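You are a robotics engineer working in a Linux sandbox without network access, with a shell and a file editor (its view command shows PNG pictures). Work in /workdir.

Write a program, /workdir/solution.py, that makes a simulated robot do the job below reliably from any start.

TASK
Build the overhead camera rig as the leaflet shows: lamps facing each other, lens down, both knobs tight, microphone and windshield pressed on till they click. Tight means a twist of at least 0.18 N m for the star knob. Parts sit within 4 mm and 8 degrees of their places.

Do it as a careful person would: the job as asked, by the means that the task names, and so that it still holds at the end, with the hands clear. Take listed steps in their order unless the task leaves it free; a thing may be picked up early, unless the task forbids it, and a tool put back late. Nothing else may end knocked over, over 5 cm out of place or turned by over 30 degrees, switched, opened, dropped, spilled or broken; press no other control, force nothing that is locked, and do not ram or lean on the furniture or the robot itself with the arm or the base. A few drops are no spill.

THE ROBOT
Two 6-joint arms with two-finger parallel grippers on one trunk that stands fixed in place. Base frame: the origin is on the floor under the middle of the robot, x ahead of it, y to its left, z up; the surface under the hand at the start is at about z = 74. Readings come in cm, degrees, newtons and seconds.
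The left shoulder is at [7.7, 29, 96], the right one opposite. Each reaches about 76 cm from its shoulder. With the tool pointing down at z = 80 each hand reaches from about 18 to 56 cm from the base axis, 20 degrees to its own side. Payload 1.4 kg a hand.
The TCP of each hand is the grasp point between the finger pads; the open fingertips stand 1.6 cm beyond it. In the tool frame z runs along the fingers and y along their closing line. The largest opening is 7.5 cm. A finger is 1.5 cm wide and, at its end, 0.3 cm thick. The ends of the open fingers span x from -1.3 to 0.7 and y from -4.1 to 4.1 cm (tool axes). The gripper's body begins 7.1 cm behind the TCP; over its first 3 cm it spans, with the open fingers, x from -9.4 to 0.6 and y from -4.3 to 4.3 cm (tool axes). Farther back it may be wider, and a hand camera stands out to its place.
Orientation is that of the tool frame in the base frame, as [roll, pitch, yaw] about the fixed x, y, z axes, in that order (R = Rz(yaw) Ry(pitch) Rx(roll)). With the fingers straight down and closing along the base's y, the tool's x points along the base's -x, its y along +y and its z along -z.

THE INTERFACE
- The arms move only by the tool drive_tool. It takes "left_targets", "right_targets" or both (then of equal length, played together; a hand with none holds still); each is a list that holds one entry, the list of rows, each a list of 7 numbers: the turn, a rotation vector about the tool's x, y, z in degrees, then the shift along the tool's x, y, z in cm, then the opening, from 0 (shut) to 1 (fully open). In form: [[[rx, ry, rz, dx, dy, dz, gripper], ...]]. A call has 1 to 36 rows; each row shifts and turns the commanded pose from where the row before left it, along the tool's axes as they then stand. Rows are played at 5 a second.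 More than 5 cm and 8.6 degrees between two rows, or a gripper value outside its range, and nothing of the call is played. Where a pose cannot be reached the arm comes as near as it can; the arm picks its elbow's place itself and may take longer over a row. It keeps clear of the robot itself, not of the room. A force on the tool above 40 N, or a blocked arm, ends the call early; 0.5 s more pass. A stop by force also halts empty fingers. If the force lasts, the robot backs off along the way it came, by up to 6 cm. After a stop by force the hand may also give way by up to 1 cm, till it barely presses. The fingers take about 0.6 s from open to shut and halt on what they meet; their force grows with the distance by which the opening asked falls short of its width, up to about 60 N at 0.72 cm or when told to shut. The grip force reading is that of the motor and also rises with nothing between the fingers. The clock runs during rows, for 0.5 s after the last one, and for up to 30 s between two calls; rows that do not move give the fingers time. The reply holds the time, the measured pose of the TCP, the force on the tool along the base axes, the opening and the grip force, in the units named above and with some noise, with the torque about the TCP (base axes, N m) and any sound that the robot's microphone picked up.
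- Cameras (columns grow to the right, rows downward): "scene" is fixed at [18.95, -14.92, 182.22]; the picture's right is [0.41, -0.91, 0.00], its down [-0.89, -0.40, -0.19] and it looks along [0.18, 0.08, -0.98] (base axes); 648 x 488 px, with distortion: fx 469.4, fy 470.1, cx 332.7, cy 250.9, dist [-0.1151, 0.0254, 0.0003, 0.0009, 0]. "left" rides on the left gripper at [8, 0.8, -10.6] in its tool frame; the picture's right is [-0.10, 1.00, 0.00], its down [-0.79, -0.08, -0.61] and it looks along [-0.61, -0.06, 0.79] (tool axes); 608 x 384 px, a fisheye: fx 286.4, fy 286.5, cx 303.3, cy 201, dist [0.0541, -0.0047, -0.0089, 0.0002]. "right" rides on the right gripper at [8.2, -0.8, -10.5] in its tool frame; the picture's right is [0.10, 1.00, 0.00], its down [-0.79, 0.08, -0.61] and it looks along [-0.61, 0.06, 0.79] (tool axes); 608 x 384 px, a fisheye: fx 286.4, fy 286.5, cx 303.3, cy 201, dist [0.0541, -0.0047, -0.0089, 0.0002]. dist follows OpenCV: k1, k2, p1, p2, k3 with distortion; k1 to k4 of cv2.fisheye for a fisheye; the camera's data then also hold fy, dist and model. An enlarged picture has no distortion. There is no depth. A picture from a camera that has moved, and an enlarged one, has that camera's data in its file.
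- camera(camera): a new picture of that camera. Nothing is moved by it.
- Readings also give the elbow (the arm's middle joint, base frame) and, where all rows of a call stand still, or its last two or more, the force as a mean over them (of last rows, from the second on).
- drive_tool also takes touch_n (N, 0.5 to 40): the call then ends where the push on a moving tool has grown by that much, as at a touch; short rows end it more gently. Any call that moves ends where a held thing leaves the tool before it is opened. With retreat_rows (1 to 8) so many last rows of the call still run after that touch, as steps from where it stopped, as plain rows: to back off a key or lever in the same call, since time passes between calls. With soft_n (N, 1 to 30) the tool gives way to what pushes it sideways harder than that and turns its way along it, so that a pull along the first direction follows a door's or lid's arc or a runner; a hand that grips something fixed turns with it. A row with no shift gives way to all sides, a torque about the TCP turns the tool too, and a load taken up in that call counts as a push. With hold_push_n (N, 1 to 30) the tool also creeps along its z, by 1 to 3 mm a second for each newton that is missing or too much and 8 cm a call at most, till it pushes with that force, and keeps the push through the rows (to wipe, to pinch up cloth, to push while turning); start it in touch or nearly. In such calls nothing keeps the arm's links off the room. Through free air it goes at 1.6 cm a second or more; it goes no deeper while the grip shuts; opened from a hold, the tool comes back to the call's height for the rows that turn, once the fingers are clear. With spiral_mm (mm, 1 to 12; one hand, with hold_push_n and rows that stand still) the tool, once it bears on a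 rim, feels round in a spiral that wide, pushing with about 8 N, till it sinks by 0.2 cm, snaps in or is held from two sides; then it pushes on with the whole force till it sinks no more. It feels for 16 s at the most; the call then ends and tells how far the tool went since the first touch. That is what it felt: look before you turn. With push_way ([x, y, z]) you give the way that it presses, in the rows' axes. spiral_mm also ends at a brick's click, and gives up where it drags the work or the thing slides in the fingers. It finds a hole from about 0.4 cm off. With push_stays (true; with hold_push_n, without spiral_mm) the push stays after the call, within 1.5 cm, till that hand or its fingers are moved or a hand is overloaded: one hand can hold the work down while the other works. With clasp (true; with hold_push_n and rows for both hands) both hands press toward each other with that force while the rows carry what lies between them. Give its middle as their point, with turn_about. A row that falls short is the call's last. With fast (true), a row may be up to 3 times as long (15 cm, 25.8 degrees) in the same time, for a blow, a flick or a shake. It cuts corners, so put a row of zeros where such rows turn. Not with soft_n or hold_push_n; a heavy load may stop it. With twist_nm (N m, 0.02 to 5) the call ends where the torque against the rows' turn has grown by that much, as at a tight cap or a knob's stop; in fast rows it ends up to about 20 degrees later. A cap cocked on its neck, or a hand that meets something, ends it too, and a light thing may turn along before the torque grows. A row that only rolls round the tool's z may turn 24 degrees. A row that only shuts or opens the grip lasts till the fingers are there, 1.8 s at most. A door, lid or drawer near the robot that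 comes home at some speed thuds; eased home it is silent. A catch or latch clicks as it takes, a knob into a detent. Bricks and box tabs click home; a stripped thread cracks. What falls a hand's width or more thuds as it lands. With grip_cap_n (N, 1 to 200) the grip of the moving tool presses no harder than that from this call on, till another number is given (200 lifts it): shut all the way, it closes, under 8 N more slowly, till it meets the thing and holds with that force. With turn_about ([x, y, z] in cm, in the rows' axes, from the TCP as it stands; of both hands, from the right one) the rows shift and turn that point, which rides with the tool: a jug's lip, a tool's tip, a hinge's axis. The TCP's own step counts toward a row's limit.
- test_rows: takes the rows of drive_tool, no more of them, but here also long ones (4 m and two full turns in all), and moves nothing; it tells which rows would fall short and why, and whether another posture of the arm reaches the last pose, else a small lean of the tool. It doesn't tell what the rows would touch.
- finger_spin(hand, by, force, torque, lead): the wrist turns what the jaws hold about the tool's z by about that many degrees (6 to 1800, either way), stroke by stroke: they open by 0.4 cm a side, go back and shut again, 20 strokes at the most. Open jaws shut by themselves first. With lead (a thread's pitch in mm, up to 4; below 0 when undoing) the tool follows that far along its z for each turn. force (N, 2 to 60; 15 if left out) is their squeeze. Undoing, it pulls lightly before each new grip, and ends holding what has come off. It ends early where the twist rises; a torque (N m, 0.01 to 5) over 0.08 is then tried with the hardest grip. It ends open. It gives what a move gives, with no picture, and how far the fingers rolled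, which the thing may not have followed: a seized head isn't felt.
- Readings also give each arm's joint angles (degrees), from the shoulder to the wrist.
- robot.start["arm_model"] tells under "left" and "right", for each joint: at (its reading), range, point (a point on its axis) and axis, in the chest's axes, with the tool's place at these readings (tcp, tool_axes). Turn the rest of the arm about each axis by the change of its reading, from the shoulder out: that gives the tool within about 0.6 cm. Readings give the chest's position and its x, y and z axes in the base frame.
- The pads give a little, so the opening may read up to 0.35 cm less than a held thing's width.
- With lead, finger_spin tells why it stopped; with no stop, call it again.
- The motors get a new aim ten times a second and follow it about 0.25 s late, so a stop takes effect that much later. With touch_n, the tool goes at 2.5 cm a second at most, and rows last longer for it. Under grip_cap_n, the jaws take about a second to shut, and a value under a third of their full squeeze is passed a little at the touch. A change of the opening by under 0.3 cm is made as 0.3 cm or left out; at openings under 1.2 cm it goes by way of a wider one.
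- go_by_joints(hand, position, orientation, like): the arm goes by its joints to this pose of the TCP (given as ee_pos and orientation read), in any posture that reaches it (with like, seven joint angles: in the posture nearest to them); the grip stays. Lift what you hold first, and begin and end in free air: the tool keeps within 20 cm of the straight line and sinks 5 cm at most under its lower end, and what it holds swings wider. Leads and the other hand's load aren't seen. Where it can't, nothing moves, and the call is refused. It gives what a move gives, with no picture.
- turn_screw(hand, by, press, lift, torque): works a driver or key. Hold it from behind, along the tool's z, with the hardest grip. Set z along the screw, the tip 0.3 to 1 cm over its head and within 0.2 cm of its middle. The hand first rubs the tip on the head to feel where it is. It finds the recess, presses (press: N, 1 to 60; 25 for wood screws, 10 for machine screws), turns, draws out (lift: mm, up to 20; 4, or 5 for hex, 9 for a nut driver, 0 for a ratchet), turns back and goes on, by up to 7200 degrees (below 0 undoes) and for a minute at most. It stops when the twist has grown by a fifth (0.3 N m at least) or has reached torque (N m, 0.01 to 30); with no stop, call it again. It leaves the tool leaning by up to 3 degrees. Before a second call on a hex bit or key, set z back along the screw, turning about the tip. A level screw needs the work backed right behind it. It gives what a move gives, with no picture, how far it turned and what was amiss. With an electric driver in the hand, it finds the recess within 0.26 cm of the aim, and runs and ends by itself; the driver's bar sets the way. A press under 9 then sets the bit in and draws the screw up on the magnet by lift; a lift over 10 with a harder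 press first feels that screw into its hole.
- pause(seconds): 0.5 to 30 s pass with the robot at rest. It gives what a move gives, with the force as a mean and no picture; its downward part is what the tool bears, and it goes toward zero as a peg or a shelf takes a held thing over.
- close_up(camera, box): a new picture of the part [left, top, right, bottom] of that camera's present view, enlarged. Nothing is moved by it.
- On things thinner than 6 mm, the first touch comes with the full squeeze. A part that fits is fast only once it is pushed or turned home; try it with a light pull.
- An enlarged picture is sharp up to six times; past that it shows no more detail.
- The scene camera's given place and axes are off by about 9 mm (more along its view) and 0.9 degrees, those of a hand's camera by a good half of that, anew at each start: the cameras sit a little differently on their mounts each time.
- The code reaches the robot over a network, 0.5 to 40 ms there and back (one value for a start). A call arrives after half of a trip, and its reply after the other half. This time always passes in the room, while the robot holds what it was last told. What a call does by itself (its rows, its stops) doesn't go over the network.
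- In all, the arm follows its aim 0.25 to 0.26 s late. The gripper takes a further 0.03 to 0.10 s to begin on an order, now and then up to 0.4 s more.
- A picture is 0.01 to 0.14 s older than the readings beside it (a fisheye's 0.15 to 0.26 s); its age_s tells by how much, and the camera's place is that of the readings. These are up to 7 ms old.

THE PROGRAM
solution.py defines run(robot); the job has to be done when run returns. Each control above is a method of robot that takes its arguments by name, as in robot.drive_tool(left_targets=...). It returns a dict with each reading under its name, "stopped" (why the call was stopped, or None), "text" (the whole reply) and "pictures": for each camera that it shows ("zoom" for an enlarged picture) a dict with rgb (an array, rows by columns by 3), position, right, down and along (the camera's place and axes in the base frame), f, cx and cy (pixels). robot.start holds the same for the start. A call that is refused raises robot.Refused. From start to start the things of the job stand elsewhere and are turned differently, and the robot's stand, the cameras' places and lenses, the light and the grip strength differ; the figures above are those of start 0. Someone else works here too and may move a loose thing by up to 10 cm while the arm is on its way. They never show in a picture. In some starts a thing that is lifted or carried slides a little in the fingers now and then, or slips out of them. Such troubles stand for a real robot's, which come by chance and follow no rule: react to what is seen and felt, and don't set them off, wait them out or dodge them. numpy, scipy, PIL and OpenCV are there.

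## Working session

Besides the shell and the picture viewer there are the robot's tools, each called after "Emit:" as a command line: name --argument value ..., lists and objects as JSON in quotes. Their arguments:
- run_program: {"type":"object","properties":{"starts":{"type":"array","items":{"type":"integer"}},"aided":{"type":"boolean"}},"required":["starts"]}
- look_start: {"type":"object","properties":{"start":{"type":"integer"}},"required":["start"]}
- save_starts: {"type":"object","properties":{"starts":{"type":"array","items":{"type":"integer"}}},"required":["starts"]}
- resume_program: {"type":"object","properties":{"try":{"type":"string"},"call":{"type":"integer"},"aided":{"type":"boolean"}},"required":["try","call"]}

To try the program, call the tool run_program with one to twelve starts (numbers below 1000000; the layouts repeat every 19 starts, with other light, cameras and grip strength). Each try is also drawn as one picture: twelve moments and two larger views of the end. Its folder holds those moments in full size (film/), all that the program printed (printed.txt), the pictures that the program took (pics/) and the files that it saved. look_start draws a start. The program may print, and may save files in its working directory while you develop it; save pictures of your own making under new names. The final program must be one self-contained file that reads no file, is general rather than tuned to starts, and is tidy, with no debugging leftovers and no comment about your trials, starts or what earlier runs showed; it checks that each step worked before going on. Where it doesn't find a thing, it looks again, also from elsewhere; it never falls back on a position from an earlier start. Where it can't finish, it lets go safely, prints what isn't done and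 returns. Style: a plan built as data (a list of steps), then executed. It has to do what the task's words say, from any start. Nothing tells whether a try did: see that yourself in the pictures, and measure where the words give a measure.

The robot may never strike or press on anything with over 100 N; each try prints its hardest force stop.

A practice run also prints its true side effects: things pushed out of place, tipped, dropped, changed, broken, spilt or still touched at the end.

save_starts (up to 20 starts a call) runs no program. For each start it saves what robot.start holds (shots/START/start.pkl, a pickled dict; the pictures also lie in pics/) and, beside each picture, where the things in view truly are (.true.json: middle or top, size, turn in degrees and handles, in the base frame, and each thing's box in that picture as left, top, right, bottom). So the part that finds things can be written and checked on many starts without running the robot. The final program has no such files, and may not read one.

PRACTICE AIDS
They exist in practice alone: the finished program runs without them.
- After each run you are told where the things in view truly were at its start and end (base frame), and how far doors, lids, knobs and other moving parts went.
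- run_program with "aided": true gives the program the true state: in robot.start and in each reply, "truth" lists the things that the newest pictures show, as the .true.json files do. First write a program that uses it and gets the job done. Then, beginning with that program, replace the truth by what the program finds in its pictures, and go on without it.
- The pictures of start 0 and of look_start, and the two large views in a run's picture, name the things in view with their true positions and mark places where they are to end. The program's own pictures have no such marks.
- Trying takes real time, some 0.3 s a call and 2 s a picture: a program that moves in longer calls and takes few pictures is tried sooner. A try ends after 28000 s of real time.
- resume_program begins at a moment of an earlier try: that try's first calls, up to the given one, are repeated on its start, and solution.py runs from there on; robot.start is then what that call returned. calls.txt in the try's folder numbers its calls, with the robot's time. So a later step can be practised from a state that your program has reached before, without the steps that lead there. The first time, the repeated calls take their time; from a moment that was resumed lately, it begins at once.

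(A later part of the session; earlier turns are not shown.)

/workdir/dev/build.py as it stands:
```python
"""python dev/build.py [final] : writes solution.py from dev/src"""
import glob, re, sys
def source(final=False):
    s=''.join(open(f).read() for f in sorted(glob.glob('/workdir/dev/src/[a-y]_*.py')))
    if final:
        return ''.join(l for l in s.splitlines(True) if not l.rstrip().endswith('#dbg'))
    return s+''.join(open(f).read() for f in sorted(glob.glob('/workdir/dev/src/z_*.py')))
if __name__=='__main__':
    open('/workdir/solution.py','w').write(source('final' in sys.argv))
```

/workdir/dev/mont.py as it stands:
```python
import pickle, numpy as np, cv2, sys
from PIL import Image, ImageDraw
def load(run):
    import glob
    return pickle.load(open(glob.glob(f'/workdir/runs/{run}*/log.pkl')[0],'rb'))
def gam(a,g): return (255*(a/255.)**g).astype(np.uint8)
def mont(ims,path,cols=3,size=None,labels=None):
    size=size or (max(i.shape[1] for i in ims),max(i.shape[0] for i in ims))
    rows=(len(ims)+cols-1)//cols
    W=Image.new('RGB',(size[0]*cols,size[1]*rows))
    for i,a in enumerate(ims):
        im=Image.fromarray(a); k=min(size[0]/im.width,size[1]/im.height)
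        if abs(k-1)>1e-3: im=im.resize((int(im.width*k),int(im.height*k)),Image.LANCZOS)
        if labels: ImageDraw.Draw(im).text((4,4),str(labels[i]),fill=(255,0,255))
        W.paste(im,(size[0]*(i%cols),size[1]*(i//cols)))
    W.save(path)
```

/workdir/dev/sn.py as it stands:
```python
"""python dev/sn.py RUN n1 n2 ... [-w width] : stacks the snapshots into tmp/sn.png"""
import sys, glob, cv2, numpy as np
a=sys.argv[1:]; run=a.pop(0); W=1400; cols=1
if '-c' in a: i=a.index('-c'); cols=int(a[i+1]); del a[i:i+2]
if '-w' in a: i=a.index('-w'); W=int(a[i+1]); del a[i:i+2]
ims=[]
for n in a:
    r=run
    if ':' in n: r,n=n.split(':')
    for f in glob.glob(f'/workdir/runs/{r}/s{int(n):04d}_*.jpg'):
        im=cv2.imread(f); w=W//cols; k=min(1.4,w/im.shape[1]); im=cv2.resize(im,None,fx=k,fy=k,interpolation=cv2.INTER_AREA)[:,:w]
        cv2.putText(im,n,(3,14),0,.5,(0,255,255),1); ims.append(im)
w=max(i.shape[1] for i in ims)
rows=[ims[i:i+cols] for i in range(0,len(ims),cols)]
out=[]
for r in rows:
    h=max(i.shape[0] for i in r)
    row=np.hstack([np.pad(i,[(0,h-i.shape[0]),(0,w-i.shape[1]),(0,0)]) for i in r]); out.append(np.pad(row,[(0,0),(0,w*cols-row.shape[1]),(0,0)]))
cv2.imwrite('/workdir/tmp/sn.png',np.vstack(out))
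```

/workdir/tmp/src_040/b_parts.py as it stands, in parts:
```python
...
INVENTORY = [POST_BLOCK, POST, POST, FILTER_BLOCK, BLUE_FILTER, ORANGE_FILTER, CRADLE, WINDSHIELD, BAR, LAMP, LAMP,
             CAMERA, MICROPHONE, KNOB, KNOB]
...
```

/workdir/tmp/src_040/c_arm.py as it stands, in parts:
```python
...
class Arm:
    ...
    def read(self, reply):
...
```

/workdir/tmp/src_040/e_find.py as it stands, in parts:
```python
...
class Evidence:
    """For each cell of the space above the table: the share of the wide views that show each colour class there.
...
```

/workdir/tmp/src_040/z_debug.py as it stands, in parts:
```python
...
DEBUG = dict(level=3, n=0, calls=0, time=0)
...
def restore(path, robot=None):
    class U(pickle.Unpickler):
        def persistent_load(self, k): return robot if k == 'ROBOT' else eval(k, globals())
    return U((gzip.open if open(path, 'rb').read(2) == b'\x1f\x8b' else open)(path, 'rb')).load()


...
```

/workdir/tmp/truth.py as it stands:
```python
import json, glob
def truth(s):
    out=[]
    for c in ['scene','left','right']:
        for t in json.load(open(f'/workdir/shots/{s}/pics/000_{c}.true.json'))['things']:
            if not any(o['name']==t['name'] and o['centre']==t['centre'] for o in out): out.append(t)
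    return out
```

```bash
cd /workdir; grep -n -i -E "windshield|MISHAP|lookout" runs/041_start1016/log.txt | cut -c1-200 | head -40; echo; grep -n -i -E "microphone|MISHAP| rig |lookout" runs/041_start1014/log.txt | cut -c1-150 | sed -n 1,60p
```

```text
26:[59 43s]    windshield [62.2 -9.8] score 0.86 support 0.75
27:[59 43s] windshield [62.23 -9.8 ] 0.64
56:[59 43s]    lookout right 540 1.35 1.0 22.71
66:[70 90s]    lookout left 582 1.21 1.0 29.35
97:[106 118s] == windshield
99:[107 124s]    lookout right 598 1.17 1.0 23.83
102:[110 127s]    measure windshield [0.83 0.85] 0.83 moved [ 0.03 -0.05  0.   -0.45  0.06 -0.  ] right [ 0.16 -0.32 -0.62  0.97  0.96 -0.32]
105:[114 133s]    measure windshield [0.   0.85] 0.0 moved [ 0.  0.  0. -0. -0. -0.] right [ 0.    0.02 -0.02  0.11  0.02  0.02]
107:[116 133s]    measure windshield [0.2  0.77] 0.2 moved [  0.    -2.53   2.97 -94.05  -0.05  -0.04] right [-0.01  0.05  0.04  0.11  0.08  0.02]
108:[116 133s] MISHAP the windshield is no longer where it was
113:[151 175s]    windshield [62.2 -9.9] score 0.85 support 0.71
114:[151 175s] windshield [62.2  -9.89] 0.36
115:[151 175s]    lookout right 600 1.14 1.0 24.25
118:[154 184s]    measure windshield [0.83 0.77] 0.83 moved [ 0.02 -0.39 -0.01 -6.24  0.09  0.  ] right [-0.2  -0.24 -0.43  0.38 -0.04 -0.55]
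121:[158 189s]    measure windshield [0.   0.86] 0.0 moved [0. 0. 0. 0. 0. 0.] right [ 0.    0.02 -0.02  0.13 -0.    0.02]
123:[160 189s]    measure windshield [0.37 0.86] 0.37 moved [  0.    -2.22   2.46 -56.63  -0.11  -0.08] right [ 0.    0.02 -0.02  0.13  0.01  0.02]
124:[160 189s] MISHAP the windshield is no longer where it was
130:[197 232s]    windshield [62.2 -9.8] score 0.84 support 0.64
131:[197 232s] windshield [62.19 -9.79] 0.2
132:[197 232s]    lookout right 600 1.11 1.0 23.9
135:[200 243s]    measure windshield [0.83 0.85] 0.83 moved [ 0.03 -0.04 -0.01 -3.21  0.06 -0.01] right [ 0.16 -0.33 -0.54  0.76  0.91 -0.35]
138:[204 249s]    measure windshield [0.   0.82] 0.0 moved [0. 0. 0. 0. 0. 0.] right [ 0.01  0.03 -0.03  0.13  0.04  0.02]
140:[206 249s]    measure windshield [0.3  0.82] 0.3 moved [  0.    -2.58   2.09 -99.83  -0.06  -0.06] right [ 0.01  0.03 -0.03  0.12  0.04  0.02]
141:[206 249s] MISHAP the windshield is no longer where it was
145:[237 287s]    windshield [62.2 -9.7] score 0.86 support 0.66
146:[237 287s] windshield [62.22 -9.72] 0.12
147:[237 287s]    lookout right 600 1.11 1.0 23.88
150:[240 294s]    measure windshield [0.83 0.86] 0.83 moved [ 0.03  0.02 -0.    0.94  0.06 -0.  ] right [ 0.14 -0.31 -0.54  0.76  0.9  -0.36]
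153:[244 300s]    measure windshield [0.   0.79] 0.0 moved [0. 0. 0. 0. 0. 0.] right [ 0.    0.01 -0.01  0.03  0.07  0.  ]
155:[246 300s]    measure windshield [0.31 0.79] 0.31 moved [   0.     -2.11    2.77 -150.21   -0.03   -0.09] right [ 0.    0.01 -0.02  0.05  0.06  0.  ]
156:[246 300s] MISHAP the windshield is no longer where it was
161:[283 343s]    windshield [62.2 -9.6] score 0.87 support 0.72
162:[283 343s] windshield [62.2  -9.62] 0.08
163:[283 343s]    lookout right 600 1.11 1.0 23.86
166:[286 353s]    measure windshield [0.83 0.86] 0.83 moved [ 0.03  0.11 -0.01  4.55  0.06 -0.  ] right [ 0.15 -0.32 -0.53  0.71  0.88 -0.36]
169:[290 358s]    measure windshield [0.   0.83] 0.0 moved [ 0.  0.  0. -0.  0. -0.] right [ 0.    0.02 -0.02  0.11  0.02  0.02]
171:[292 358s]    measure windshield [0.19 0.82] 0.19 moved [ -0.    -2.19   0.87 -64.38  -0.08  -0.03] right [ 0.    0.   -0.    0.06  0.05  0.01]
172:[292 358s] MISHAP the windshield is no longer where it was
177:[323 396s]    windshield [62.2 -9.6] score 0.85 support 0.76
178:[323 396s] windshield [62.21 -9.59] 0.05

3:[59 43s] rig [ 41.86 -10.8 ] 0.5
4:[59 43s]    rig 0.89 0.79 [-0.04 -0.05 -0.   -0.    0.    0.03]
43:[59 43s]    microphone [ 37.4 -33.2] score 0.94 support 0.76
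44:[59 43s] microphone [ 37.44 -33.19] 0.72
51:[59 43s] == microphone
53:[59 43s]    lookout right 562 1.31 1.0 23.18
55:[62 68s]    measure microphone [0.77 0.84] 0.77 moved [-0.   -0.1  -0.02 -0.52 -0.08 -0.06] right [-0.06  0.    0.14  0.11 -0.23 -0.05]
58:[66 73s]    measure microphone [0.74 0.86] 0.71 moved [ 0.01  0.18 -0.08 -0.11  0.02 -0.01] right [-0.01 -0.01  0.04 -0.05 -0.05 -0.03]
66:[75 84s]    measure microphone [0.9  0.91] 0.9 moved [ 0.22  0.01 -0.14  0.08  0.03 -0.25] right [ 0.02 -0.03 -0.01  0.06  0.17  0.08]
72:[82 94s]    lookout right 594 1.42 1.0 22.42
74:[85 96s]    measure microphone [0.82 0.93] 0.82 moved [ 0.   -0.11  0.02 -0.55  0.03  0.07] right [-0.02  0.    0.03  0.01  0.21  0.02]
77:[89 100s]    measure microphone [0.8  0.89] 0.72 moved [ 0.04  0.    0.14 -0.03  0.01  0.  ] right [ 0.03  0.03  0.06  0.1  -0.01  0.09]
82:[93 106s] MISHAP the arm was stopped: stopped in row 5 (right hand): the held thing left the tool; the commanded pose is now the measured one
85:[134 151s]    rig 0.8 0.37 [-0.04 -0.1  -0.    0.    0.    0.04]
87:[134 151s]    microphone [ 81.4 -30.5] score 0.78 support 0.19
90:[134 151s]    microphone [ 67.4 -14.7] score 0.75 support 0.34
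92:[134 151s]    microphone [ 81.5 -30.4] score 0.75 support 0.18
95:[134 151s]    microphone [ 65.7 -13.3] score 0.72 support 0.34
97:[134 151s]    microphone [ 78.8 -29.4] score 0.69 support 0.22
100:[134 151s]    microphone [ 65.4 -15. ] score 0.68 support 0.39
103:[134 151s]    microphone [65.8 -6.4] score 0.63 support 0.40
106:[134 151s]    microphone [ 72.3 -29.1] score 0.63 support 0.29
107:[134 151s] microphone [ 65.38 -14.98] 0.27
108:[134 151s]    lookout right 600 1.07 1.0 25.52
111:[137 172s]    measure microphone [0.15 0.88] 0.13 moved [ 0.02  0.7  -0.16 -3.77  0.01 -0.46] right [ 0.01  0.01 -0.02  0.07 -0.04  0.05]
113:[139 172s]    measure microphone [0.25 0.86] 0.21 moved [ -0.08  -2.77   0.64 -35.09   0.01  -4.33] right [ 0.02  0.01 -0.03  0.09 -0.03  0.06]
114:[139 172s] MISHAP the microphone is no longer where it was
116:[178 218s]    rig 0.88 0.73 [ 0.   -0.09 -0.   -0.    0.   -0.14]
118:[178 218s]    microphone [ 83.7 -29.6] score 0.76 support 0.19
121:[178 218s]    microphone [ 59.4 -15.3] score 0.73 support 0.41
123:[178 218s]    microphone [ 80.7 -29.6] score 0.73 support 0.21
125:[178 218s]    microphone [ 81.9 -28.8] score 0.68 support 0.18
128:[178 218s]    microphone [ 69.  -14.3] score 0.67 support 0.32
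130:[178 218s]    microphone [ 66.6 -14.1] score 0.66 support 0.25
132:[178 218s]    microphone [ 76.6 -29.7] score 0.65 support 0.23
134:[178 218s]    microphone [ 68.9 -14.7] score 0.64 support 0.31
135:[178 218s] microphone [ 59.4  -15.33] 0.3
136:[178 218s]    lookout right 600 1.18 1.0 23.47
139:[181 231s]    measure microphone [0.17 0.87] 0.17 moved [ 0.04  0.54 -0.32 -5.03  0.   -0.62] right [ 0.01  0.03 -0.    0.06 -0.06  0.06]
141:[183 231s]    measure microphone [0.33 0.88] 0.33 moved [ 0.07  0.91 -0.6  -1.47 -0.01 -0.18] right [ 0.05  0.07 -0.02 -0.01 -0.05 -0.05]
142:[183 231s] MISHAP the microphone is no longer where it was
144:[222 277s]    rig 0.9 0.73 [ 0.05 -0.04 -0.   -0.    0.   -0.04]
146:[222 277s]    microphone [ 83.4 -30.4] score 0.79 support 0.17
149:[222 277s]    microphone [ 63.7 -12.2] score 0.76 support 0.37
151:[222 277s]    microphone [ 80.4 -29. ] score 0.75 support 0.20
154:[222 277s]    microphone [ 65.  -15.2] score 0.72 support 0.35
156:[222 277s]    microphone [ 79.2 -29.1] score 0.70 support 0.14
159:[222 277s]    microphone [ 65.3 -13.3] score 0.69 support 0.31
162:[222 277s]    microphone [66.1 -6.2] score 0.66 support 0.34
163:[222 277s]    microphone [ 78.  -65.7] score 0.65 support 0.15
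164:[222 277s] microphone [ 65.31 -13.31] 0.21
165:[222 277s]    lookout right 600 0.89 0.88 24.02
168:[225 293s]    measure microphone [0.23 0.86] 0.21 moved [-0.04  0.68  0.36  6.78  0.    0.84] right [ 0.01  0.02  0.    0.04 -0.05  0.06]
170:[227 293s]    measure microphone [0.28 0.87] 0.28 moved [  -0.7     0.48    5.7  -163.49   -0.    -20.11] right [ 0.01  0.02 -0.    0.05 -0.06  0.
171:[227 293s] MISHAP the microphone is no longer where it was
174:[266 338s]    rig 0.84 0.42 [ 0.02 -0.07 -0.    0.    0.   -0.  ]
176:[266 338s]    microphone [ 83.1 -29.4] score 0.82 support 0.18
178:[266 338s]    microphone [ 79.7 -29.4] score 0.78 support 0.19
181:[266 338s]    microphone [ 66.5 -16.7] score 0.76 support 0.35
183:[266 338s]    microphone [ 81.3 -28.5] score 0.74 support 0.15
```

```bash
cd /workdir; dev/st 041_start1016 106 116; python dev/sn.py 041_start1016 110 114 -w 1100
```

```text
106 == windshield
107 lookout right 598 1.17 1.0 23.83
110 measure windshield [.83 .85] .83 moved [.03 -.05 . -.45 .06 -.] right [.16 -.32 -.62 .97 .96 -.32]
110 leg right 4.27 width 3.0 lean 40.05 50.0 hold [.51 . 1.86] via None
114 measure windshield [. .85] .0 moved [. . . -. -. -.] right [. .02 -.02 .11 .02 .02]
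116 measure windshield [.2 .77] .2 moved [. -2.53 2.97 -94.05 -.05 -.04] right [-.01 .05 .04 .11 .08 .02]
116 MISHAP the windshield is no longer where it was
```

View /workdir/tmp/sn.png

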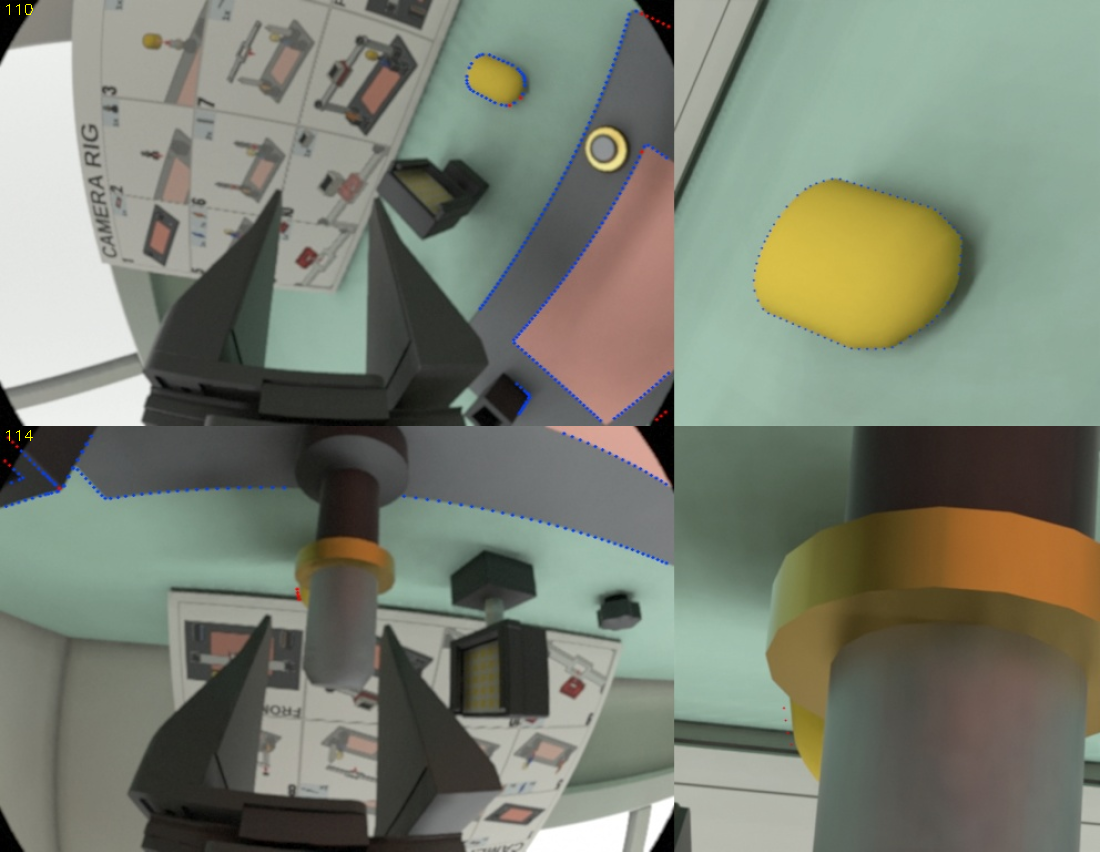

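```bash
cd /workdir; sed -n 1,50p runs/041_start1014/log.txt | grep -v trials | cut -c1-120 | grep -v score; cat > tmp/m1.py <<'E'
exec(open('/workdir/dev/lib.py').read())
DEBUG['level']=0
run='041_start1014'
import os
print(sorted(f for f in os.listdir('runs/'+run) if f.endswith('pkl')))
b=restore(f'runs/{run}/cp_93.pkl')[0]
views=restore(f'runs/{run}/survey_134.pkl')
print(np.shape(b.foreign), len(b.scene.things), len(INVENTORY))
ev=Evidence(views,b.rig,b.foreign)
ims=[np.uint8(255*np.clip(a,0,1)) for a in (np.broadcast_to(b.foreign,ev.top.shape[:2]),ev.top[...,0],ev.share['table'][...,0],ev.share['table'][...,2],ev.share['black'][...,2],ev.share['pale'][...,2])]
cv2.imwrite('tmp/a.png',cv2.resize(np.vstack([np.hstack([i[::-1,::-1] for i in ims[k:k+2]]) for k in (0,2,4)]),None,fx=2,fy=2,interpolation=0))
E
OMP_NUM_THREADS=1 python tmp/m1.py
```

```text
[59 43s] left 8 [-0.4   0.1   0.19 -0.23 -0.16  0.11 -0.31  0.08 -0.9  -1.29  0.05  2.68  0.    0.06  0.08  0.21  0.49 -
[59 43s] right 9 [ 0.4  -0.1   0.47  0.27 -0.26  0.17  0.48 -0.53  0.49 -1.86  0.64  0.6   0.    0.08  0.09  0.22  0.66 
[59 43s] rig [ 41.86 -10.8 ] 0.5
[59 43s]    rig 0.89 0.79 [-0.04 -0.05 -0.   -0.    0.    0.03]
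[59 43s] post block [51.01 14.81] 0.49
[59 43s] post [50.57 11.58] 0.86
[59 43s] post [51.53 18.11] 0.84
[59 43s] filter block [ 50.76 -35.34] 0.43
[59 43s] blue filter [ 50.73 -31.98] 0.86
[59 43s] orange filter [ 50.88 -38.62] 0.75
[59 43s] cradle [ 25.87 -34.81] 0.47
[59 43s] windshield [ 36.95 -44.99] 0.7
[59 43s] cross bar [26.01 -9.79] 0.68
[59 43s] lamp [ 59.51 -14.22] 0.68
[59 43s] lamp [39.16 20.8 ] 0.66
[59 43s] camera [27.87 29.05] 0.74
[59 43s] microphone [ 37.44 -33.19] 0.72
[59 43s] star knob [50.22 26.59] 0.73
[59 43s] star knob [59.82  3.84] 0.72
['cp_139.pkl', 'cp_183.pkl', 'cp_227.pkl', 'cp_271.pkl', 'cp_315.pkl', 'cp_359.pkl', 'cp_403.pkl', 'cp_59.pkl', 'cp_93.pkl', 'survey_134.pkl', 'survey_178.pkl', 'survey_222.pkl', 'survey_266.pkl', 'survey_310.pkl', 'survey_354.pkl', 'survey_398.pkl', 'survey_59.pkl']
(140, 276) 16 15
```

View /workdir/tmp/a.png

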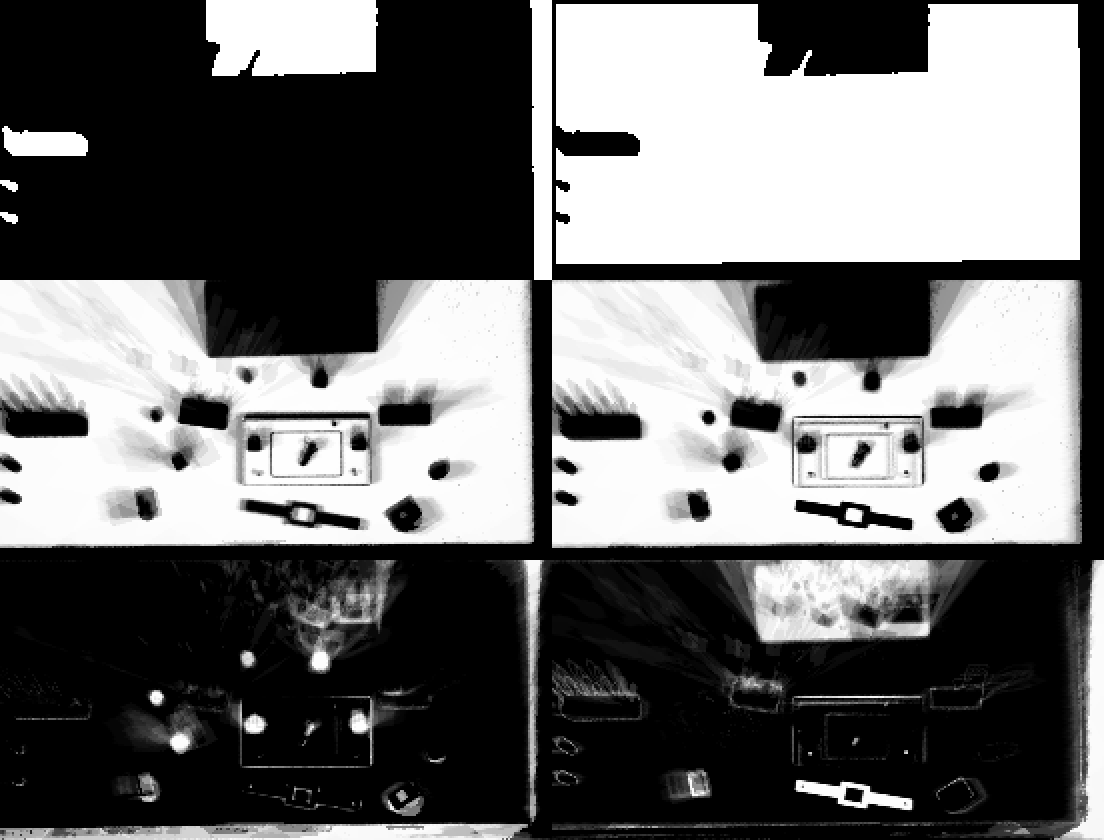

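```bash
cd /workdir; dev/st 041_start1014 60 93; echo; dev/st 041_start1017 60 160 | head -40; grep -n "MISHAP" runs/041_start1017/log.txt; echo; grep -h -B0 "held thing left" runs/0{30,31,36,38}_*/printed.txt | cut -d: -f1 | sort | uniq -c
```

```text
62 measure microphone [.77 .84] .77 moved [-. -.1 -.02 -.52 -.08 -.06] right [-.06 . .14 .11 -.23 -.05]
62 leg right 9.79 width 2.8 lean 3.19 100.0 hold [.61 . .66] via [43.84 -12.29 77.16]
66 measure microphone [.74 .86] .71 moved [.01 .18 -.08 -.11 .02 -.01] right [-.01 -.01 .04 -.05 -.05 -.03]
71 shut 2.7 for 2.8
72 best pose 1.29
75 measure microphone [.9 .91] .9 moved [.22 .01 -.14 .08 .03 -.25] right [.02 -.03 -.01 .06 .17 .08]
80 relax [20.37 50. 81.9 50.76 87.14 49.99] [-.09 .8 .12 -.13 .32 .] [-.01 -.28 .43 -.37 -.06 .1] [.02 .26 -.47 .41 .09 -.05] [-.05 -. -.01]
82 lookout right 594 1.42 1.0 22.42
85 measure microphone [.82 .93] .82 moved [. -.11 .02 -.55 .03 .07] right [-.02 . .03 .01 .21 .02]
85 leg right 4.53 width 1.4 lean 46.97 50.0 hold [1.06 . 5.8] via None
89 measure microphone [.8 .89] .72 moved [.04 . .14 -.03 .01 .] right [.03 .03 .06 .1 -.01 .09]
92 shut 1.3 for 1.4
93 >> stopped in row 5 (right hand): the held thing left the tool; the commanded pose is now the measured one
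93 MISHAP the arm was stopped: stopped in row 5 (right hand): the held thing left the tool; the commanded pose is now the measured one

62 measure microphone [.75 .] .75 moved [.03 -.06 -.24 .21 -.04 .03] right [-.12 .18 -.18 -.29 -.21 -.18]
62 leg right 10.48 width 1.4 lean 26.86 70.0 hold [1.16 . 5.45] via [47.35 -12.25 77.16]
66 measure microphone [.79 .37] .79 moved [-.01 -.28 .13 -.41 -.06 -.05] right [-.05 -.17 -.26 .06 -.46 -.06]
68 shut 1.25 for 1.4
69 best pose 1.64
70 >> stopped in row 6 (right hand): the held thing left the tool; the commanded pose is now the measured one
70 MISHAP the arm was stopped: stopped in row 6 (right hand): the held thing left the tool; the commanded pose is now the measured one
111 rig .86 .52 [-. -.05 -. -. . -.06]
111 microphone [62.6 -23.94] .5
111 lookout right 600 1.15 1.0 24.29
114 measure microphone [.77 .91] .77 moved [. -.13 .09 -.02 .09 .] right [.01 -.17 -.2 .29 . -.14]
114 leg right 5.37 width 1.4 lean 42.13 55.0 hold [1.1 . 5.73] via None
118 measure microphone [.73 .9] .73 moved [-.01 -. -.12 -.02 -.12 -.] right [.01 .01 .04 .14 .21 -.03]
121 shut 1.26 for 1.4
122 best pose 1.98
123 lookout left 591 .56 1.0 47.23
128 measure microphone [.79 .86] .71 moved [.05 -.03 -.11 . -.25 .21] left [-. -.04 .07 -.04 .14 -.17] right [-. -.08 -. -.43 .27 -.03]
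134 measure microphone [.78 .9] .73 moved [.01 -. .03 . .06 .58] left [-.04 -. .08 .13 -.13 .32] right [-.07 .12 .09 .05 .24 -.25]
134 line up .9 [-.04 -.08 1.39 -.13 -.04 .15] [-.05 .13 -.07 .18 .3 .76]
140 measure microphone [.78 .9] .69 moved [. .01 .02 .11 .04 .49] left [.02 .02 .02 .06 -.05 .03] right [.04 -.01 -.02 .02 .25 .07]
140 line up .6 [.09 .02 1.19 .27 -.18 -.31] [-.03 -.01 .07 .05 .29 .46]
143 at [.18 -.01 .17 .09 -.62 -.17] [-1.6 -1.4 .9]
147 measure microphone [.76 .91] .7 moved [-.09 .03 -.02 .25 .86 .54] left [.02 -.01 .04 .01 -.03 -.05] right [-.01 .01 .03 -.05 -.06 .02]
148 sink 1.0 [-.04 .01 .13 .27 .31 .21] [-2.5 -2.1 2.4]
149 sink 3.4 [-.02 .02 .16 .02 .23 -.09] [-1.2 -1.4 5.6]
150 sink 6.76 [-.14 -.04 .15 -.12 .38 -.33] [-1.8 -1.2 8.]
151 sink 11.46 [-.15 -.14 .27 -.29 .71 -.29] [-.7 -.6 13.1]
152 >> heard: snap
152 sink 18.05 [-.08 -.33 .34 -.39 .95 -.11] [2.9 1.1 17.3]
153 relax [36.32 55.54 87.44 30.42 143.45 -94.88] [-.2 5.38 3.26 .94 -18.94 .48] [-.07 -.21 -.56 1.33 1.55 .59] [.07 -.23 .24 -1.28 .8 -.52] [-.25 -.14 -.34]
154 relax [36.25 55.34 86.88 31.75 145. -94.29] [.07 -.23 .24 -1.28 .8 -.52] [. .03 -. -.03 . .] [. -.03 .03 . -.05 -.02] [.01 -. -.]
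156 == windshield
157 lookout right 535 1.24 1.0 22.85
160 measure windshield [.84 .58] .84 moved [. -.14 .06 -2.78 -.06 -.] right [.01 -.06 -.06 -.04 -.08 .06]
160 leg right 12.87 width 3.0 lean 11.68 80.0 hold [.58 . 1.67] via [46.41 -11.71 77.15]
88:[70 88s] MISHAP the arm was stopped: stopped in row 6 (right hand): the held thing left the tool; the commanded pose is now the measured one
774:[989 1403s] MISHAP the arm was stopped: stopped in row 5 (right hand): the held thing left the tool; the commanded pose is now the measured one
808:[1064 1501s] MISHAP the camera is no longer where it was
844:[1134 1601s] MISHAP the camera is no longer where it was

      1 --
      2 microphone
```

```bash
cd /workdir; cat dev/src/g_robot.py; cat dev/drops.py | head -40; sed -n 770,812p runs/041_start1017/log.txt | grep -v trials | cut -c1-140
```

```text
# ------------------------------------------------------------------------------------- robot

class Driver:
    """Moves the arms and takes pictures."""

    def __init__(self, robot):
        self.robot = robot
        self.arms = [Arm(name, robot.start) for name in ('left', 'right')]
        self.scene = Scene(self.arms)
        self.clicks = 0

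    def play(self, arm, aims, **options):
        """Gives the motors one aim after another, in rows. Tells why they were stopped, if they were."""
        rows, reached = [], [arm.aim]
        for aim in aims:
            step = delta(reached[-1], aim)
            for remaining in range(int(max(length(step[:3]) / 4.8, length(step[3:]) / 8.4)) + 1, 0, -1):
                step = delta(reached[-1], aim) / remaining
                shift, turning = step[:3].round(2), step[3:].round(1)
                reached.append(reached[-1] @ motion([*shift, *turning]))
                rows.append(np.r_[turning, shift, arm.opening].tolist())
        for some in np.array_split(np.arange(len(rows)), (len(rows) + 35) // 36):
            reply = self.robot.drive_tool(**{arm.name + '_targets': [[rows[i] for i in some]]}, **options)
            arm.aim = reached[some[-1] + 1]
            self.clicks += reply['text'].count('snap')
            for each in self.arms:
                each.read(reply)
            if reply['stopped']:
                return reply['stopped']
        return None

    def follow(self, arm, angles, pace, **options):
        """Leads the motors' aim through a close series of joint angles, at most `pace` cm a row, and rests there."""
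        angles = np.vstack([joints_for(arm.side, arm.aim), angles])
        poses = links(arm.side, angles)[-1]
        steps = delta(poses[:-1], poses[1:])
        rows = np.r_[0, np.cumsum(np.maximum(length(steps[:, :3]) / pace, length(steps[:, 3:]) / min(8, 3 * pace)))]
        stops = np.r_[np.linspace(0, rows[-1], int(rows[-1]) + 2)[1:], rows[-1], rows[-1]]
        angles = np.stack([np.interp(stops, rows, joint) for joint in angles.T], -1)
        return self.play(arm, links(arm.side, angles)[-1], **options)

    def glide(self, arm, angles, pace):
        """Moves through free air, with each joint's aim as far ahead as its friction needs."""
        arm.feel_free()
        last = angles[-1] - angles[-20]
        lead = np.where(np.abs(last) > FRICTION / 8, FRICTION * np.sign(last), arm.lead)
        if stopped := self.follow(arm, angles + lead, pace):
            raise Mishap('the arm was stopped: ' + stopped)

    def travel(self, arm, goal):
        """Brings the arm to the joint angles `goal` by a free way."""
        for tolerance in (1, 1.5, 2, 3):
            miss = delta(arm.true_pose(goal), arm.true_pose(arm.q))
            if length(miss[:3]) < tolerance and length(miss[3:]) < 2.5 * tolerance:
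                return
            arm.correct(arm.bent_pose())
            arm.located = False
            path, margin = plan_path(self.scene, arm, goal)
            if margin < MARGIN: note('   narrow path', len(path), margin)  #dbg
            self.glide(arm, np.vstack([np.linspace(a, b, 60) for a, b in zip(path, path[1:])]), 1.6 * margin)
            arm.feel_free()
        raise Mishap('the arm does not get there')

    def make_room(self, arm):
        """Moves the arm a little away from the other one, if they are close."""
        q = arm.q + np.vstack([np.zeros(6), np.random.default_rng(0).normal(size=(400, 6))]) * 2 / SWEEP
        room = [self.scene.clearance(arm, each, arm.gap, load=arm.held, other_arm=False)
                for each in (q, (q + arm.q) / 2)]
        distance = apart(arm.balls(q, arm.gap, arm.held), self.scene.other(arm).bulk())
        gain = (distance - distance[0]) * (np.min(room, 0) > MARGIN) * (arm.slack(q) > 3)
        if distance[0] < 7 and gain.max() > 1:
            self.glide(arm, np.linspace(arm.q, q[gain.argmax()], 20), 2.5)

    def line(self, arm, T):
        """Joint angles along the straight line from the tool to the true pose T."""
        return arm.solve(arm.tool.T @ motion(np.linspace(0, 1, 20)[:, None] * delta(arm.tool.T, T)))

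    def slide(self, arm, T, pace=1.0):
        arm.feel_free()
        self.glide(arm, self.line(arm, T), pace)

    def settle(self, arm, T, tolerance=.1, pace=1.0):
        """Slides to T, or onto something just short of it, and makes up for what the soft joints leave over."""
        overrun = 0
        for _ in range(4):
            start = arm.tool.T[:3, 3]
            self.slide(arm, T, pace)
            arm.feel_free()
            miss = T[:3, 3] - arm.tool.T[:3, 3]
            overrun += miss
            note('      settle', miss * 10, length(delta(T, arm.tool.T)[3:]), arm.force, level=3)  #dbg
            if length(miss * [1, 1, .5]) < tolerance and length(delta(T, arm.tool.T)[3:]) < 10 * tolerance:
                return
            if length(miss) > np.clip(3 * length(arm.tool.T[:3, 3] - start), .4, 1.7):
                self.slide(arm, pose(-overrun) @ arm.tool.T)
                arm.feel_free()
                note('      blocked', (T[:3, 3] - arm.tool.T[:3, 3]) * 10, arm.force)  #dbg
                break
        if length(miss) > .85:
            self.scene.shunned.append(T)
            raise Mishap('the hand has met something')

    def bear(self, arm, T, point, force):
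        """The motors' aim with which the tool, held at the true pose T, exerts a force at a point."""
        q = arm.solve(T)
        return q + joint_torques(arm.side, q, point, force) * (1 / STIFFNESS + arm.errors[12:18])

    def press(self, arm, T, point, force):
        """Presses straight down. Aiming the tool lower instead would make the soft wrist shove sideways."""
        way = arm.solve(raised(-1)(T)) - arm.solve(T)
        aim = self.bear(arm, T, point, -force * UP) + np.where(np.abs(way) > .15, FRICTION * np.sign(way), arm.lead)
        return self.follow(arm, np.linspace(joints_for(arm.side, arm.aim), aim, 20), 1.2)

    def rub(self, arm, poses, point, forces, **options):
        """Takes the tool through a series of poses, one a row, while it exerts a force or a series of them."""
        way = np.diff(arm.solve(poses), axis=0, prepend=[arm.q])
        aims = [self.bear(arm, T, point, force) for T, force in zip(poses, np.broadcast_to(forces, (len(poses), 3)))]
        aims = links(arm.side, aims + FRICTION * np.clip(way / .05, -1, 1))[-1]
        return self.play(arm, [*aims, aims[-1], aims[-1]], **options)

    def relax(self, arm):
        """Takes the strain off the arm where it stands. If the arm just goes along, it had none."""
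        for _ in range(2):
            ahead = arm.strain / STIFFNESS
            if np.abs(ahead).max() > .5:
                q, T, s = arm.q, arm.tool.T, arm.strain / STIFFNESS + arm.lead  #dbg
                self.follow(arm, np.linspace(joints_for(arm.side, arm.aim), arm.solve(arm.tool.T), 20), 2.5)
                note('      relax', q, s, arm.q - q, arm.strain / STIFFNESS + arm.lead, arm.tool.T[:3, 3] - T[:3, 3], level=3)  #dbg
                if arm.strain / STIFFNESS @ ahead > .7 * ahead @ ahead:
                    arm.feel_free()

    def open_to(self, arm, gap):
        arm.opening = min(gap / FULL_GAP, 1.0)
        self.play(arm, [arm.aim])

    def shut(self, arm, force):
        arm.opening = 0.0
        self.play(arm, [arm.aim] * 3, grip_cap_n=force)

    def look(self, arm, points=None):
        """A view from the arm's camera; a close one if there are points to be shown."""
        screen = self.scene.other(arm).screen()
        if points is None:
            return View(self.robot.camera(camera=arm.name)['pictures'][arm.name], arm, screen)
        pixels = arm.pixels(points)
        middle, half = (pixels.min(0) + pixels.max(0)) / 2, np.clip(np.ptp(pixels, axis=0).max() / 2, 45, 185)
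        middle = np.clip(middle, half, arm.lens.size - half)
        region = np.r_[middle - half, middle + half].astype(int).tolist()
        return View(self.robot.close_up(camera=arm.name, box=region)['pictures']['zoom'], arm, screen)
"""How often a part that lies anyhow near its way can be planned into its seat."""
import sys; argv=sys.argv; sys.argv=argv[:1]
exec(open('/workdir/dev/dry.py').read())
def trial(seed,name):
    rng=np.random.default_rng(seed); s=sorted(HAVE)[seed%len(HAVE)]; b=builder(s)
    for step in PLAN:
        thing=b.part_for(step); seat=b.seat_for(step).world
        if step.name==name: break
        thing.T,thing.parent,thing.stance=seat,None,in_place; b.built[step.name]=thing
    a=thing.middle[:2]; thing.parent,thing.stance=None,on_table; r=seed%len(thing.kind.rests)
    for _ in range(3000):
        p=a+(seat[:2,3]-a)*rng.random()*.7+rng.normal(size=2)*5
        thing.T=at(*p,TABLE)@rz(rng.uniform(0,360))@thing.kind.rests[r]
        P=apply(thing.T,thing.shape.outline()[:,:3])
        if b.scene.distance(P,[thing]).min()>.3 and P[:,0].min()>18: break
    txt=''
    for k in range(4):
        leg=plan_carry(b.scene,thing,seat); txt+=f' {leg.cost:.0f}'
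        if leg.stopover is None: break
        thing.T=leg.stopover
        if not any(abs(thing.T[2,:3]-R[2,:3]).max()<.01 for R in thing.kind.rests): thing.T=at(*thing.middle[:2],TABLE)@rz(rng.uniform(0,360)); txt+='^'
    return leg.arm is not None,f'r{r}{p.round()}{txt}'
for name in argv[2:]:
    t=time.time(); R=[trial(i,name) for i in range(int(argv[1]))]
    print(name,sum(r[0] for r in R),'of',len(R),f'{time.time()-t:.0f}s',' | '.join(r[1] for r in R if not r[0] or '^' in r[1]),flush=True)
[985 1396s]       settle [ 0.96 -0.35 -1.08] 0.32 [-0.9 -0.3  0.5]
[986 1397s]    shut 5.74 for 5.8
[987 1399s]    best pose 1.63
[989 1403s]    >> stopped in row 5 (right hand): the held thing left the tool; the commanded pose is now the measured one
[989 1403s] MISHAP the arm was stopped: stopped in row 5 (right hand): the held thing left the tool; the commanded pose is now the measured 
[989 1403s]    checkpoint
[992 1407s]    lookout left 206 0.83 1.0 30.82
[994 1410s]    locate left 0.82 [ 0.1   0.08  0.03  0.24 -0.07 -0.4 ]
[995 1410s]    measure cradle [0.89 0.86 0.78] 0.74 moved [ 0.06 -0.04 -0.08 -0.   -0.15 -0.2 ] left [ 0.1  -0.05  0.01 -0.04 -0.   -0.07]
[995 1410s]    seated [ 0.06  0.   -0.07 -0.14 -0.03 -0.17]
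[1035 1456s]    rig 0.84 0.59 [-0. -0. -0.  0.  0.  0.]
[1035 1456s]    camera [29.5 16.4] score 0.96 support 0.72
[1035 1456s] camera [29.52 16.36] 0.69
[1035 1456s]    lookout left 555 1.29 1.0 21.35
[1037 1463s]    locate left 0.9 [ 0.06  0.05 -0.   -0.06 -0.07 -0.03]
[1038 1463s]    measure camera [0.91 0.84] 0.91 moved [-0.08  0.01 -0.13 -0.35  0.66  0.  ] left [ 0.01 -0.11  0.1  -0.18 -0.33 -0.1 ]
[1038 1463s]    leg right 6.73 width 5.8 lean 14.52 75.0 hold [0.   0.39 3.54] via [ 39.52 -38.82  74.59]
[1042 1471s]    locate left 0.76 [ 0.18  0.01 -0.16 -0.19 -0.14  0.13]
[1044 1471s]    locate right 0.85 [-0.06 -0.06  0.07 -0.15 -0.21 -0.09]
[1045 1471s]    measure camera [0.93 0.79] 0.82 moved [ 0.05  0.    0.01  0.09  0.31 -0.05] left [-0.08 -0.12  0.12  0.05  0.12 -0.26] right
[1046 1474s]       settle [ 1.49 -3.71  0.26] 0.57 [-1.4 -2.6  0. ]
[1047 1475s]       settle [-0.19  0.31  0.57] 0.43 [-0.9 -1.2 -0.1]
[1048 1476s]    shut 5.75 for 5.8
[1049 1478s]    best pose 1.77
[1049 1478s]    narrow path 5 1.6
[1052 1491s]    locate right 0.71 [ 0.05 -0.01 -0.25 -0.11  0.29 -0.39]
[1053 1491s]    measure camera [0.92 0.65] 0.92 moved [ 0.01  0.18 -0.01  0.28 -0.14 -0.01] right [-0.   -0.   -0.02 -0.04  0.03 -0.03]
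[1053 1491s]       lash right [-37.86  39.52 115.65  30.51  47.22  78.56] [ 0.15 -0.07  0.3  -0.3  -0.35  0.3 ] [-30.96 -18.21  -6.93  46.81
[1054 1492s]       settle [ 1.27 -3.58  1.78] 0.89 [-0.7  0.3 -0.2]
[1055 1494s]       settle [-0.   -1.46  1.64] 0.36 [ 0.4  0.9 -1.5]
[1057 1496s]       relax [-37.13  44.77 115.82  23.74  46.15  79.92] [-0.23  0.98 -0.33 -0.59  1.21 -0.59] [-0.07 -0.09  0.41 -0.09 -0.36  0
[1059 1498s]    lookout right 527 1.07 1.0 27.71
[1061 1501s]    locate right 0.74 [-0.17  0.02 -0.23 -0.09 -0.26 -0.  ]
[1062 1501s]    measure camera [0.14 0.61] 0.09 moved [ 0.09  0.2  -0.11 -0.   -0.35 -0.61] right [-0.    0.   -0.02 -0.    0.01 -0.02]
[1064 1501s]    measure camera [0.34 0.59] 0.3 moved [  0.    -1.45   3.5  -91.46  90.43  53.47] right [-0.02 -0.01 -0.03 -0.02  0.05 -0.04]
[1064 1501s] MISHAP the camera is no longer where it was
[1064 1501s]    checkpoint
[1064 1501s]    lookout left 563 1.35 1.0 22.63
[1066 1509s]    locate left 0.93 [-0.    0.1   0.13 -0.06  0.13  0.06]
```

```bash
cd /workdir; ls runs/040_start1014/pics | grep png | wc -l; ls runs/040_start1014/pics | grep png | sed -n '1,5p;300,304p'; awk '$2>505 && $2<800' runs/040_start1014/calls.txt | awk '{printf "%s:%s:%s ", $1,int($2),substr($4,1,2)}' | cut -c1-2600; cat dev/mont.py
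```

```text
432
000_left.png
000_right.png
000_scene.png
005_left.png
006_zoom.png
666_right.png
669_left.png
670_zoom.png
673_left.png
674_zoom.png
455:513:dr 456:514:dr 457:515:dr 458:517:dr 459:518:dr 460:522:dr 461:524:dr 462:526:dr 463:526:ca 464:528:dr 465:528:ca 466:530:dr 467:530:ca 468:532:dr 469:532:ca 470:534:dr 471:534:ca 472:536:dr 473:536:ca 474:538:dr 475:538:ca 476:540:dr 477:540:ca 478:542:dr 479:542:ca 480:544:dr 481:545:dr 482:545:ca 483:548:dr 484:548:ca 485:550:dr 486:550:ca 487:552:dr 488:552:ca 489:554:dr 490:554:ca 491:555:dr 492:555:ca 493:558:dr 494:558:ca 495:560:dr 496:560:ca 497:562:dr 498:562:ca 499:564:dr 500:571:dr 501:571:ca 502:571:cl 503:572:dr 504:576:dr 505:576:ca 506:576:cl 507:578:dr 508:579:dr 509:581:dr 510:588:dr 511:590:dr 512:590:ca 513:590:cl 514:590:ca 515:591:cl 516:592:dr 517:592:ca 518:592:cl 519:592:ca 520:592:cl 521:594:dr 522:595:dr 523:595:ca 524:595:cl 525:595:ca 526:595:cl 527:597:dr 528:598:dr 529:598:ca 530:598:cl 531:598:ca 532:598:cl 533:599:dr 534:601:dr 535:602:dr 536:603:dr 537:605:dr 538:608:dr 539:612:dr 540:614:dr 541:614:ca 542:614:cl 543:614:ca 544:614:cl 545:616:dr 546:616:ca 547:616:cl 548:616:ca 549:616:cl 550:618:dr 551:619:dr 552:620:dr 553:621:dr 554:622:dr 555:624:dr 556:625:dr 557:626:dr 558:627:dr 559:629:dr 560:630:dr 561:630:ca 562:630:cl 563:630:ca 564:630:cl 565:631:dr 566:632:dr 567:632:ca 568:632:cl 569:633:ca 570:633:cl 571:634:dr 572:635:dr 573:638:dr 574:642:dr 575:642:ca 576:643:cl 577:644:dr 578:645:dr 579:647:dr 580:648:dr 581:649:dr 582:650:dr 583:652:dr 584:655:dr 585:657:dr 586:657:ca 587:659:dr 588:659:ca 589:661:dr 590:661:ca 591:663:dr 592:663:ca 593:665:dr 594:665:ca 595:667:dr 596:667:ca 597:669:dr 598:669:ca 599:671:dr 600:671:ca 601:674:dr 602:674:ca 603:675:dr 604:677:dr 605:677:ca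 606:679:dr 607:679:ca 608:681:dr 609:681:ca 610:683:dr 611:683:ca 612:684:dr 613:684:ca 614:686:dr 615:686:ca 616:688:dr 617:688:ca 618:691:dr 619:691:ca 620:693:dr 621:693:ca 622:694:dr 623:701:dr 624:701:ca 625:701:cl 626:702:dr 627:706:dr 628:706:ca 629:706:cl 630:708:dr 631:709:dr 632:710:dr 633:712:dr 634:717:dr 635:719:dr 636:719:ca 637:719:ca 638:720:cl 639:721:dr 640:721:ca 641:721:ca 642:721:cl 643:722:dr 644:722:ca 645:723:ca 646:723:cl 647:724:dr 648:725:dr 649:726:dr 650:727:dr 651:729:dr 652:730:dr 653:731:dr 654:731:ca 655:731:ca 656:731:cl 657:733:dr 658:734:dr 659:736:dr 660:737:dr 661:739:dr 662:739:ca 663:739:ca 664:739:cl 665:740:dr 666:741:dr 667:744:dr 668:745:dr 669:748:dr 670:748:ca 671:748:ca 672:748:cl 673:750:dr 674:750:ca 675:750:ca 676:750:cl 677:751:dr 678:751:ca 679:751:ca 680:751:cl 681:752:dr 682:754:dr 683:755:dr 684:756:dr 685:757:dr 686:758:dr 687:760:dr 688:760:ca 689:760:ca 690:760:cl 691:
import pickle, numpy as np, cv2, sys
from PIL import Image, ImageDraw
def load(run):
    import glob
    return pickle.load(open(glob.glob(f'/workdir/runs/{run}*/log.pkl')[0],'rb'))
def gam(a,g): return (255*(a/255.)**g).astype(np.uint8)
def mont(ims,path,cols=3,size=None,labels=None):
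    size=size or (max(i.shape[1] for i in ims),max(i.shape[0] for i in ims))
    rows=(len(ims)+cols-1)//cols
    W=Image.new('RGB',(size[0]*cols,size[1]*rows))
    for i,a in enumerate(ims):
        im=Image.fromarray(a); k=min(size[0]/im.width,size[1]/im.height)
        if abs(k-1)>1e-3: im=im.resize((int(im.width*k),int(im.height*k)),Image.LANCZOS)
        if labels: ImageDraw.Draw(im).text((4,4),str(labels[i]),fill=(255,0,255))
        W.paste(im,(size[0]*(i%cols),size[1]*(i//cols)))
    W.save(path)
```

```bash
cd /workdir; ls runs/040_start1014/pics | grep png | awk -F_ '$1>=425 && $1<=520' | tr '\n' ' '; cat > tmp/m2.py <<'E'
exec(open('/workdir/dev/mont.py').read())
import glob
fs=[f for n in (502,503,506,507,513,514,515,516) for f in glob.glob(f'/workdir/runs/040_start1014/pics/{n}_*.png')]
mont([np.array(Image.open(f).convert('RGB')) for f in fs],'/workdir/tmp/a.png',4,(400,300),[f.split('/')[-1] for f in fs])
E
python tmp/m2.py; awk '$1>=425 && $1<=462' runs/040_start1014/calls.txt | awk '{printf "%s:%s:%s ", $1,int($2),substr($4,1,2)}'; python dev/sn.py 041_start1017 1053 1062 -w 1000
```

```text
425_zoom.png 426_right.png 427_zoom.png 431_left.png 432_zoom.png 433_right.png 434_zoom.png 436_left.png 437_zoom.png 438_right.png 439_zoom.png 442_left.png 443_zoom.png 444_right.png 445_zoom.png 452_left.png 453_zoom.png 454_right.png 455_zoom.png 458_left.png 459_zoom.png 460_right.png 461_zoom.png 464_left.png 465_zoom.png 469_left.png 470_zoom.png 478_left.png 479_zoom.png 480_right.png 481_zoom.png 490_left.png 491_zoom.png 492_right.png 493_zoom.png 503_left.png 505_left.png 507_left.png 509_left.png 511_left.png 513_left.png 515_left.png 517_left.png 519_left.png 425:463:dr 426:465:dr 427:465:ca 428:465:cl 429:467:dr 430:469:dr 431:469:ca 432:469:cl 433:472:dr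 434:473:dr 435:475:dr 436:477:dr 437:479:dr 438:480:dr 439:483:dr 440:483:ca 441:483:cl 442:483:ca 443:483:cl 444:492:dr 445:494:dr 446:495:dr 447:497:dr 448:499:dr 449:500:dr 450:503:dr 451:503:ca 452:503:cl 453:503:ca 454:503:cl 455:513:dr 456:514:dr 457:515:dr 458:517:dr 459:518:dr 460:522:dr 461:524:dr 462:526:dr 
```

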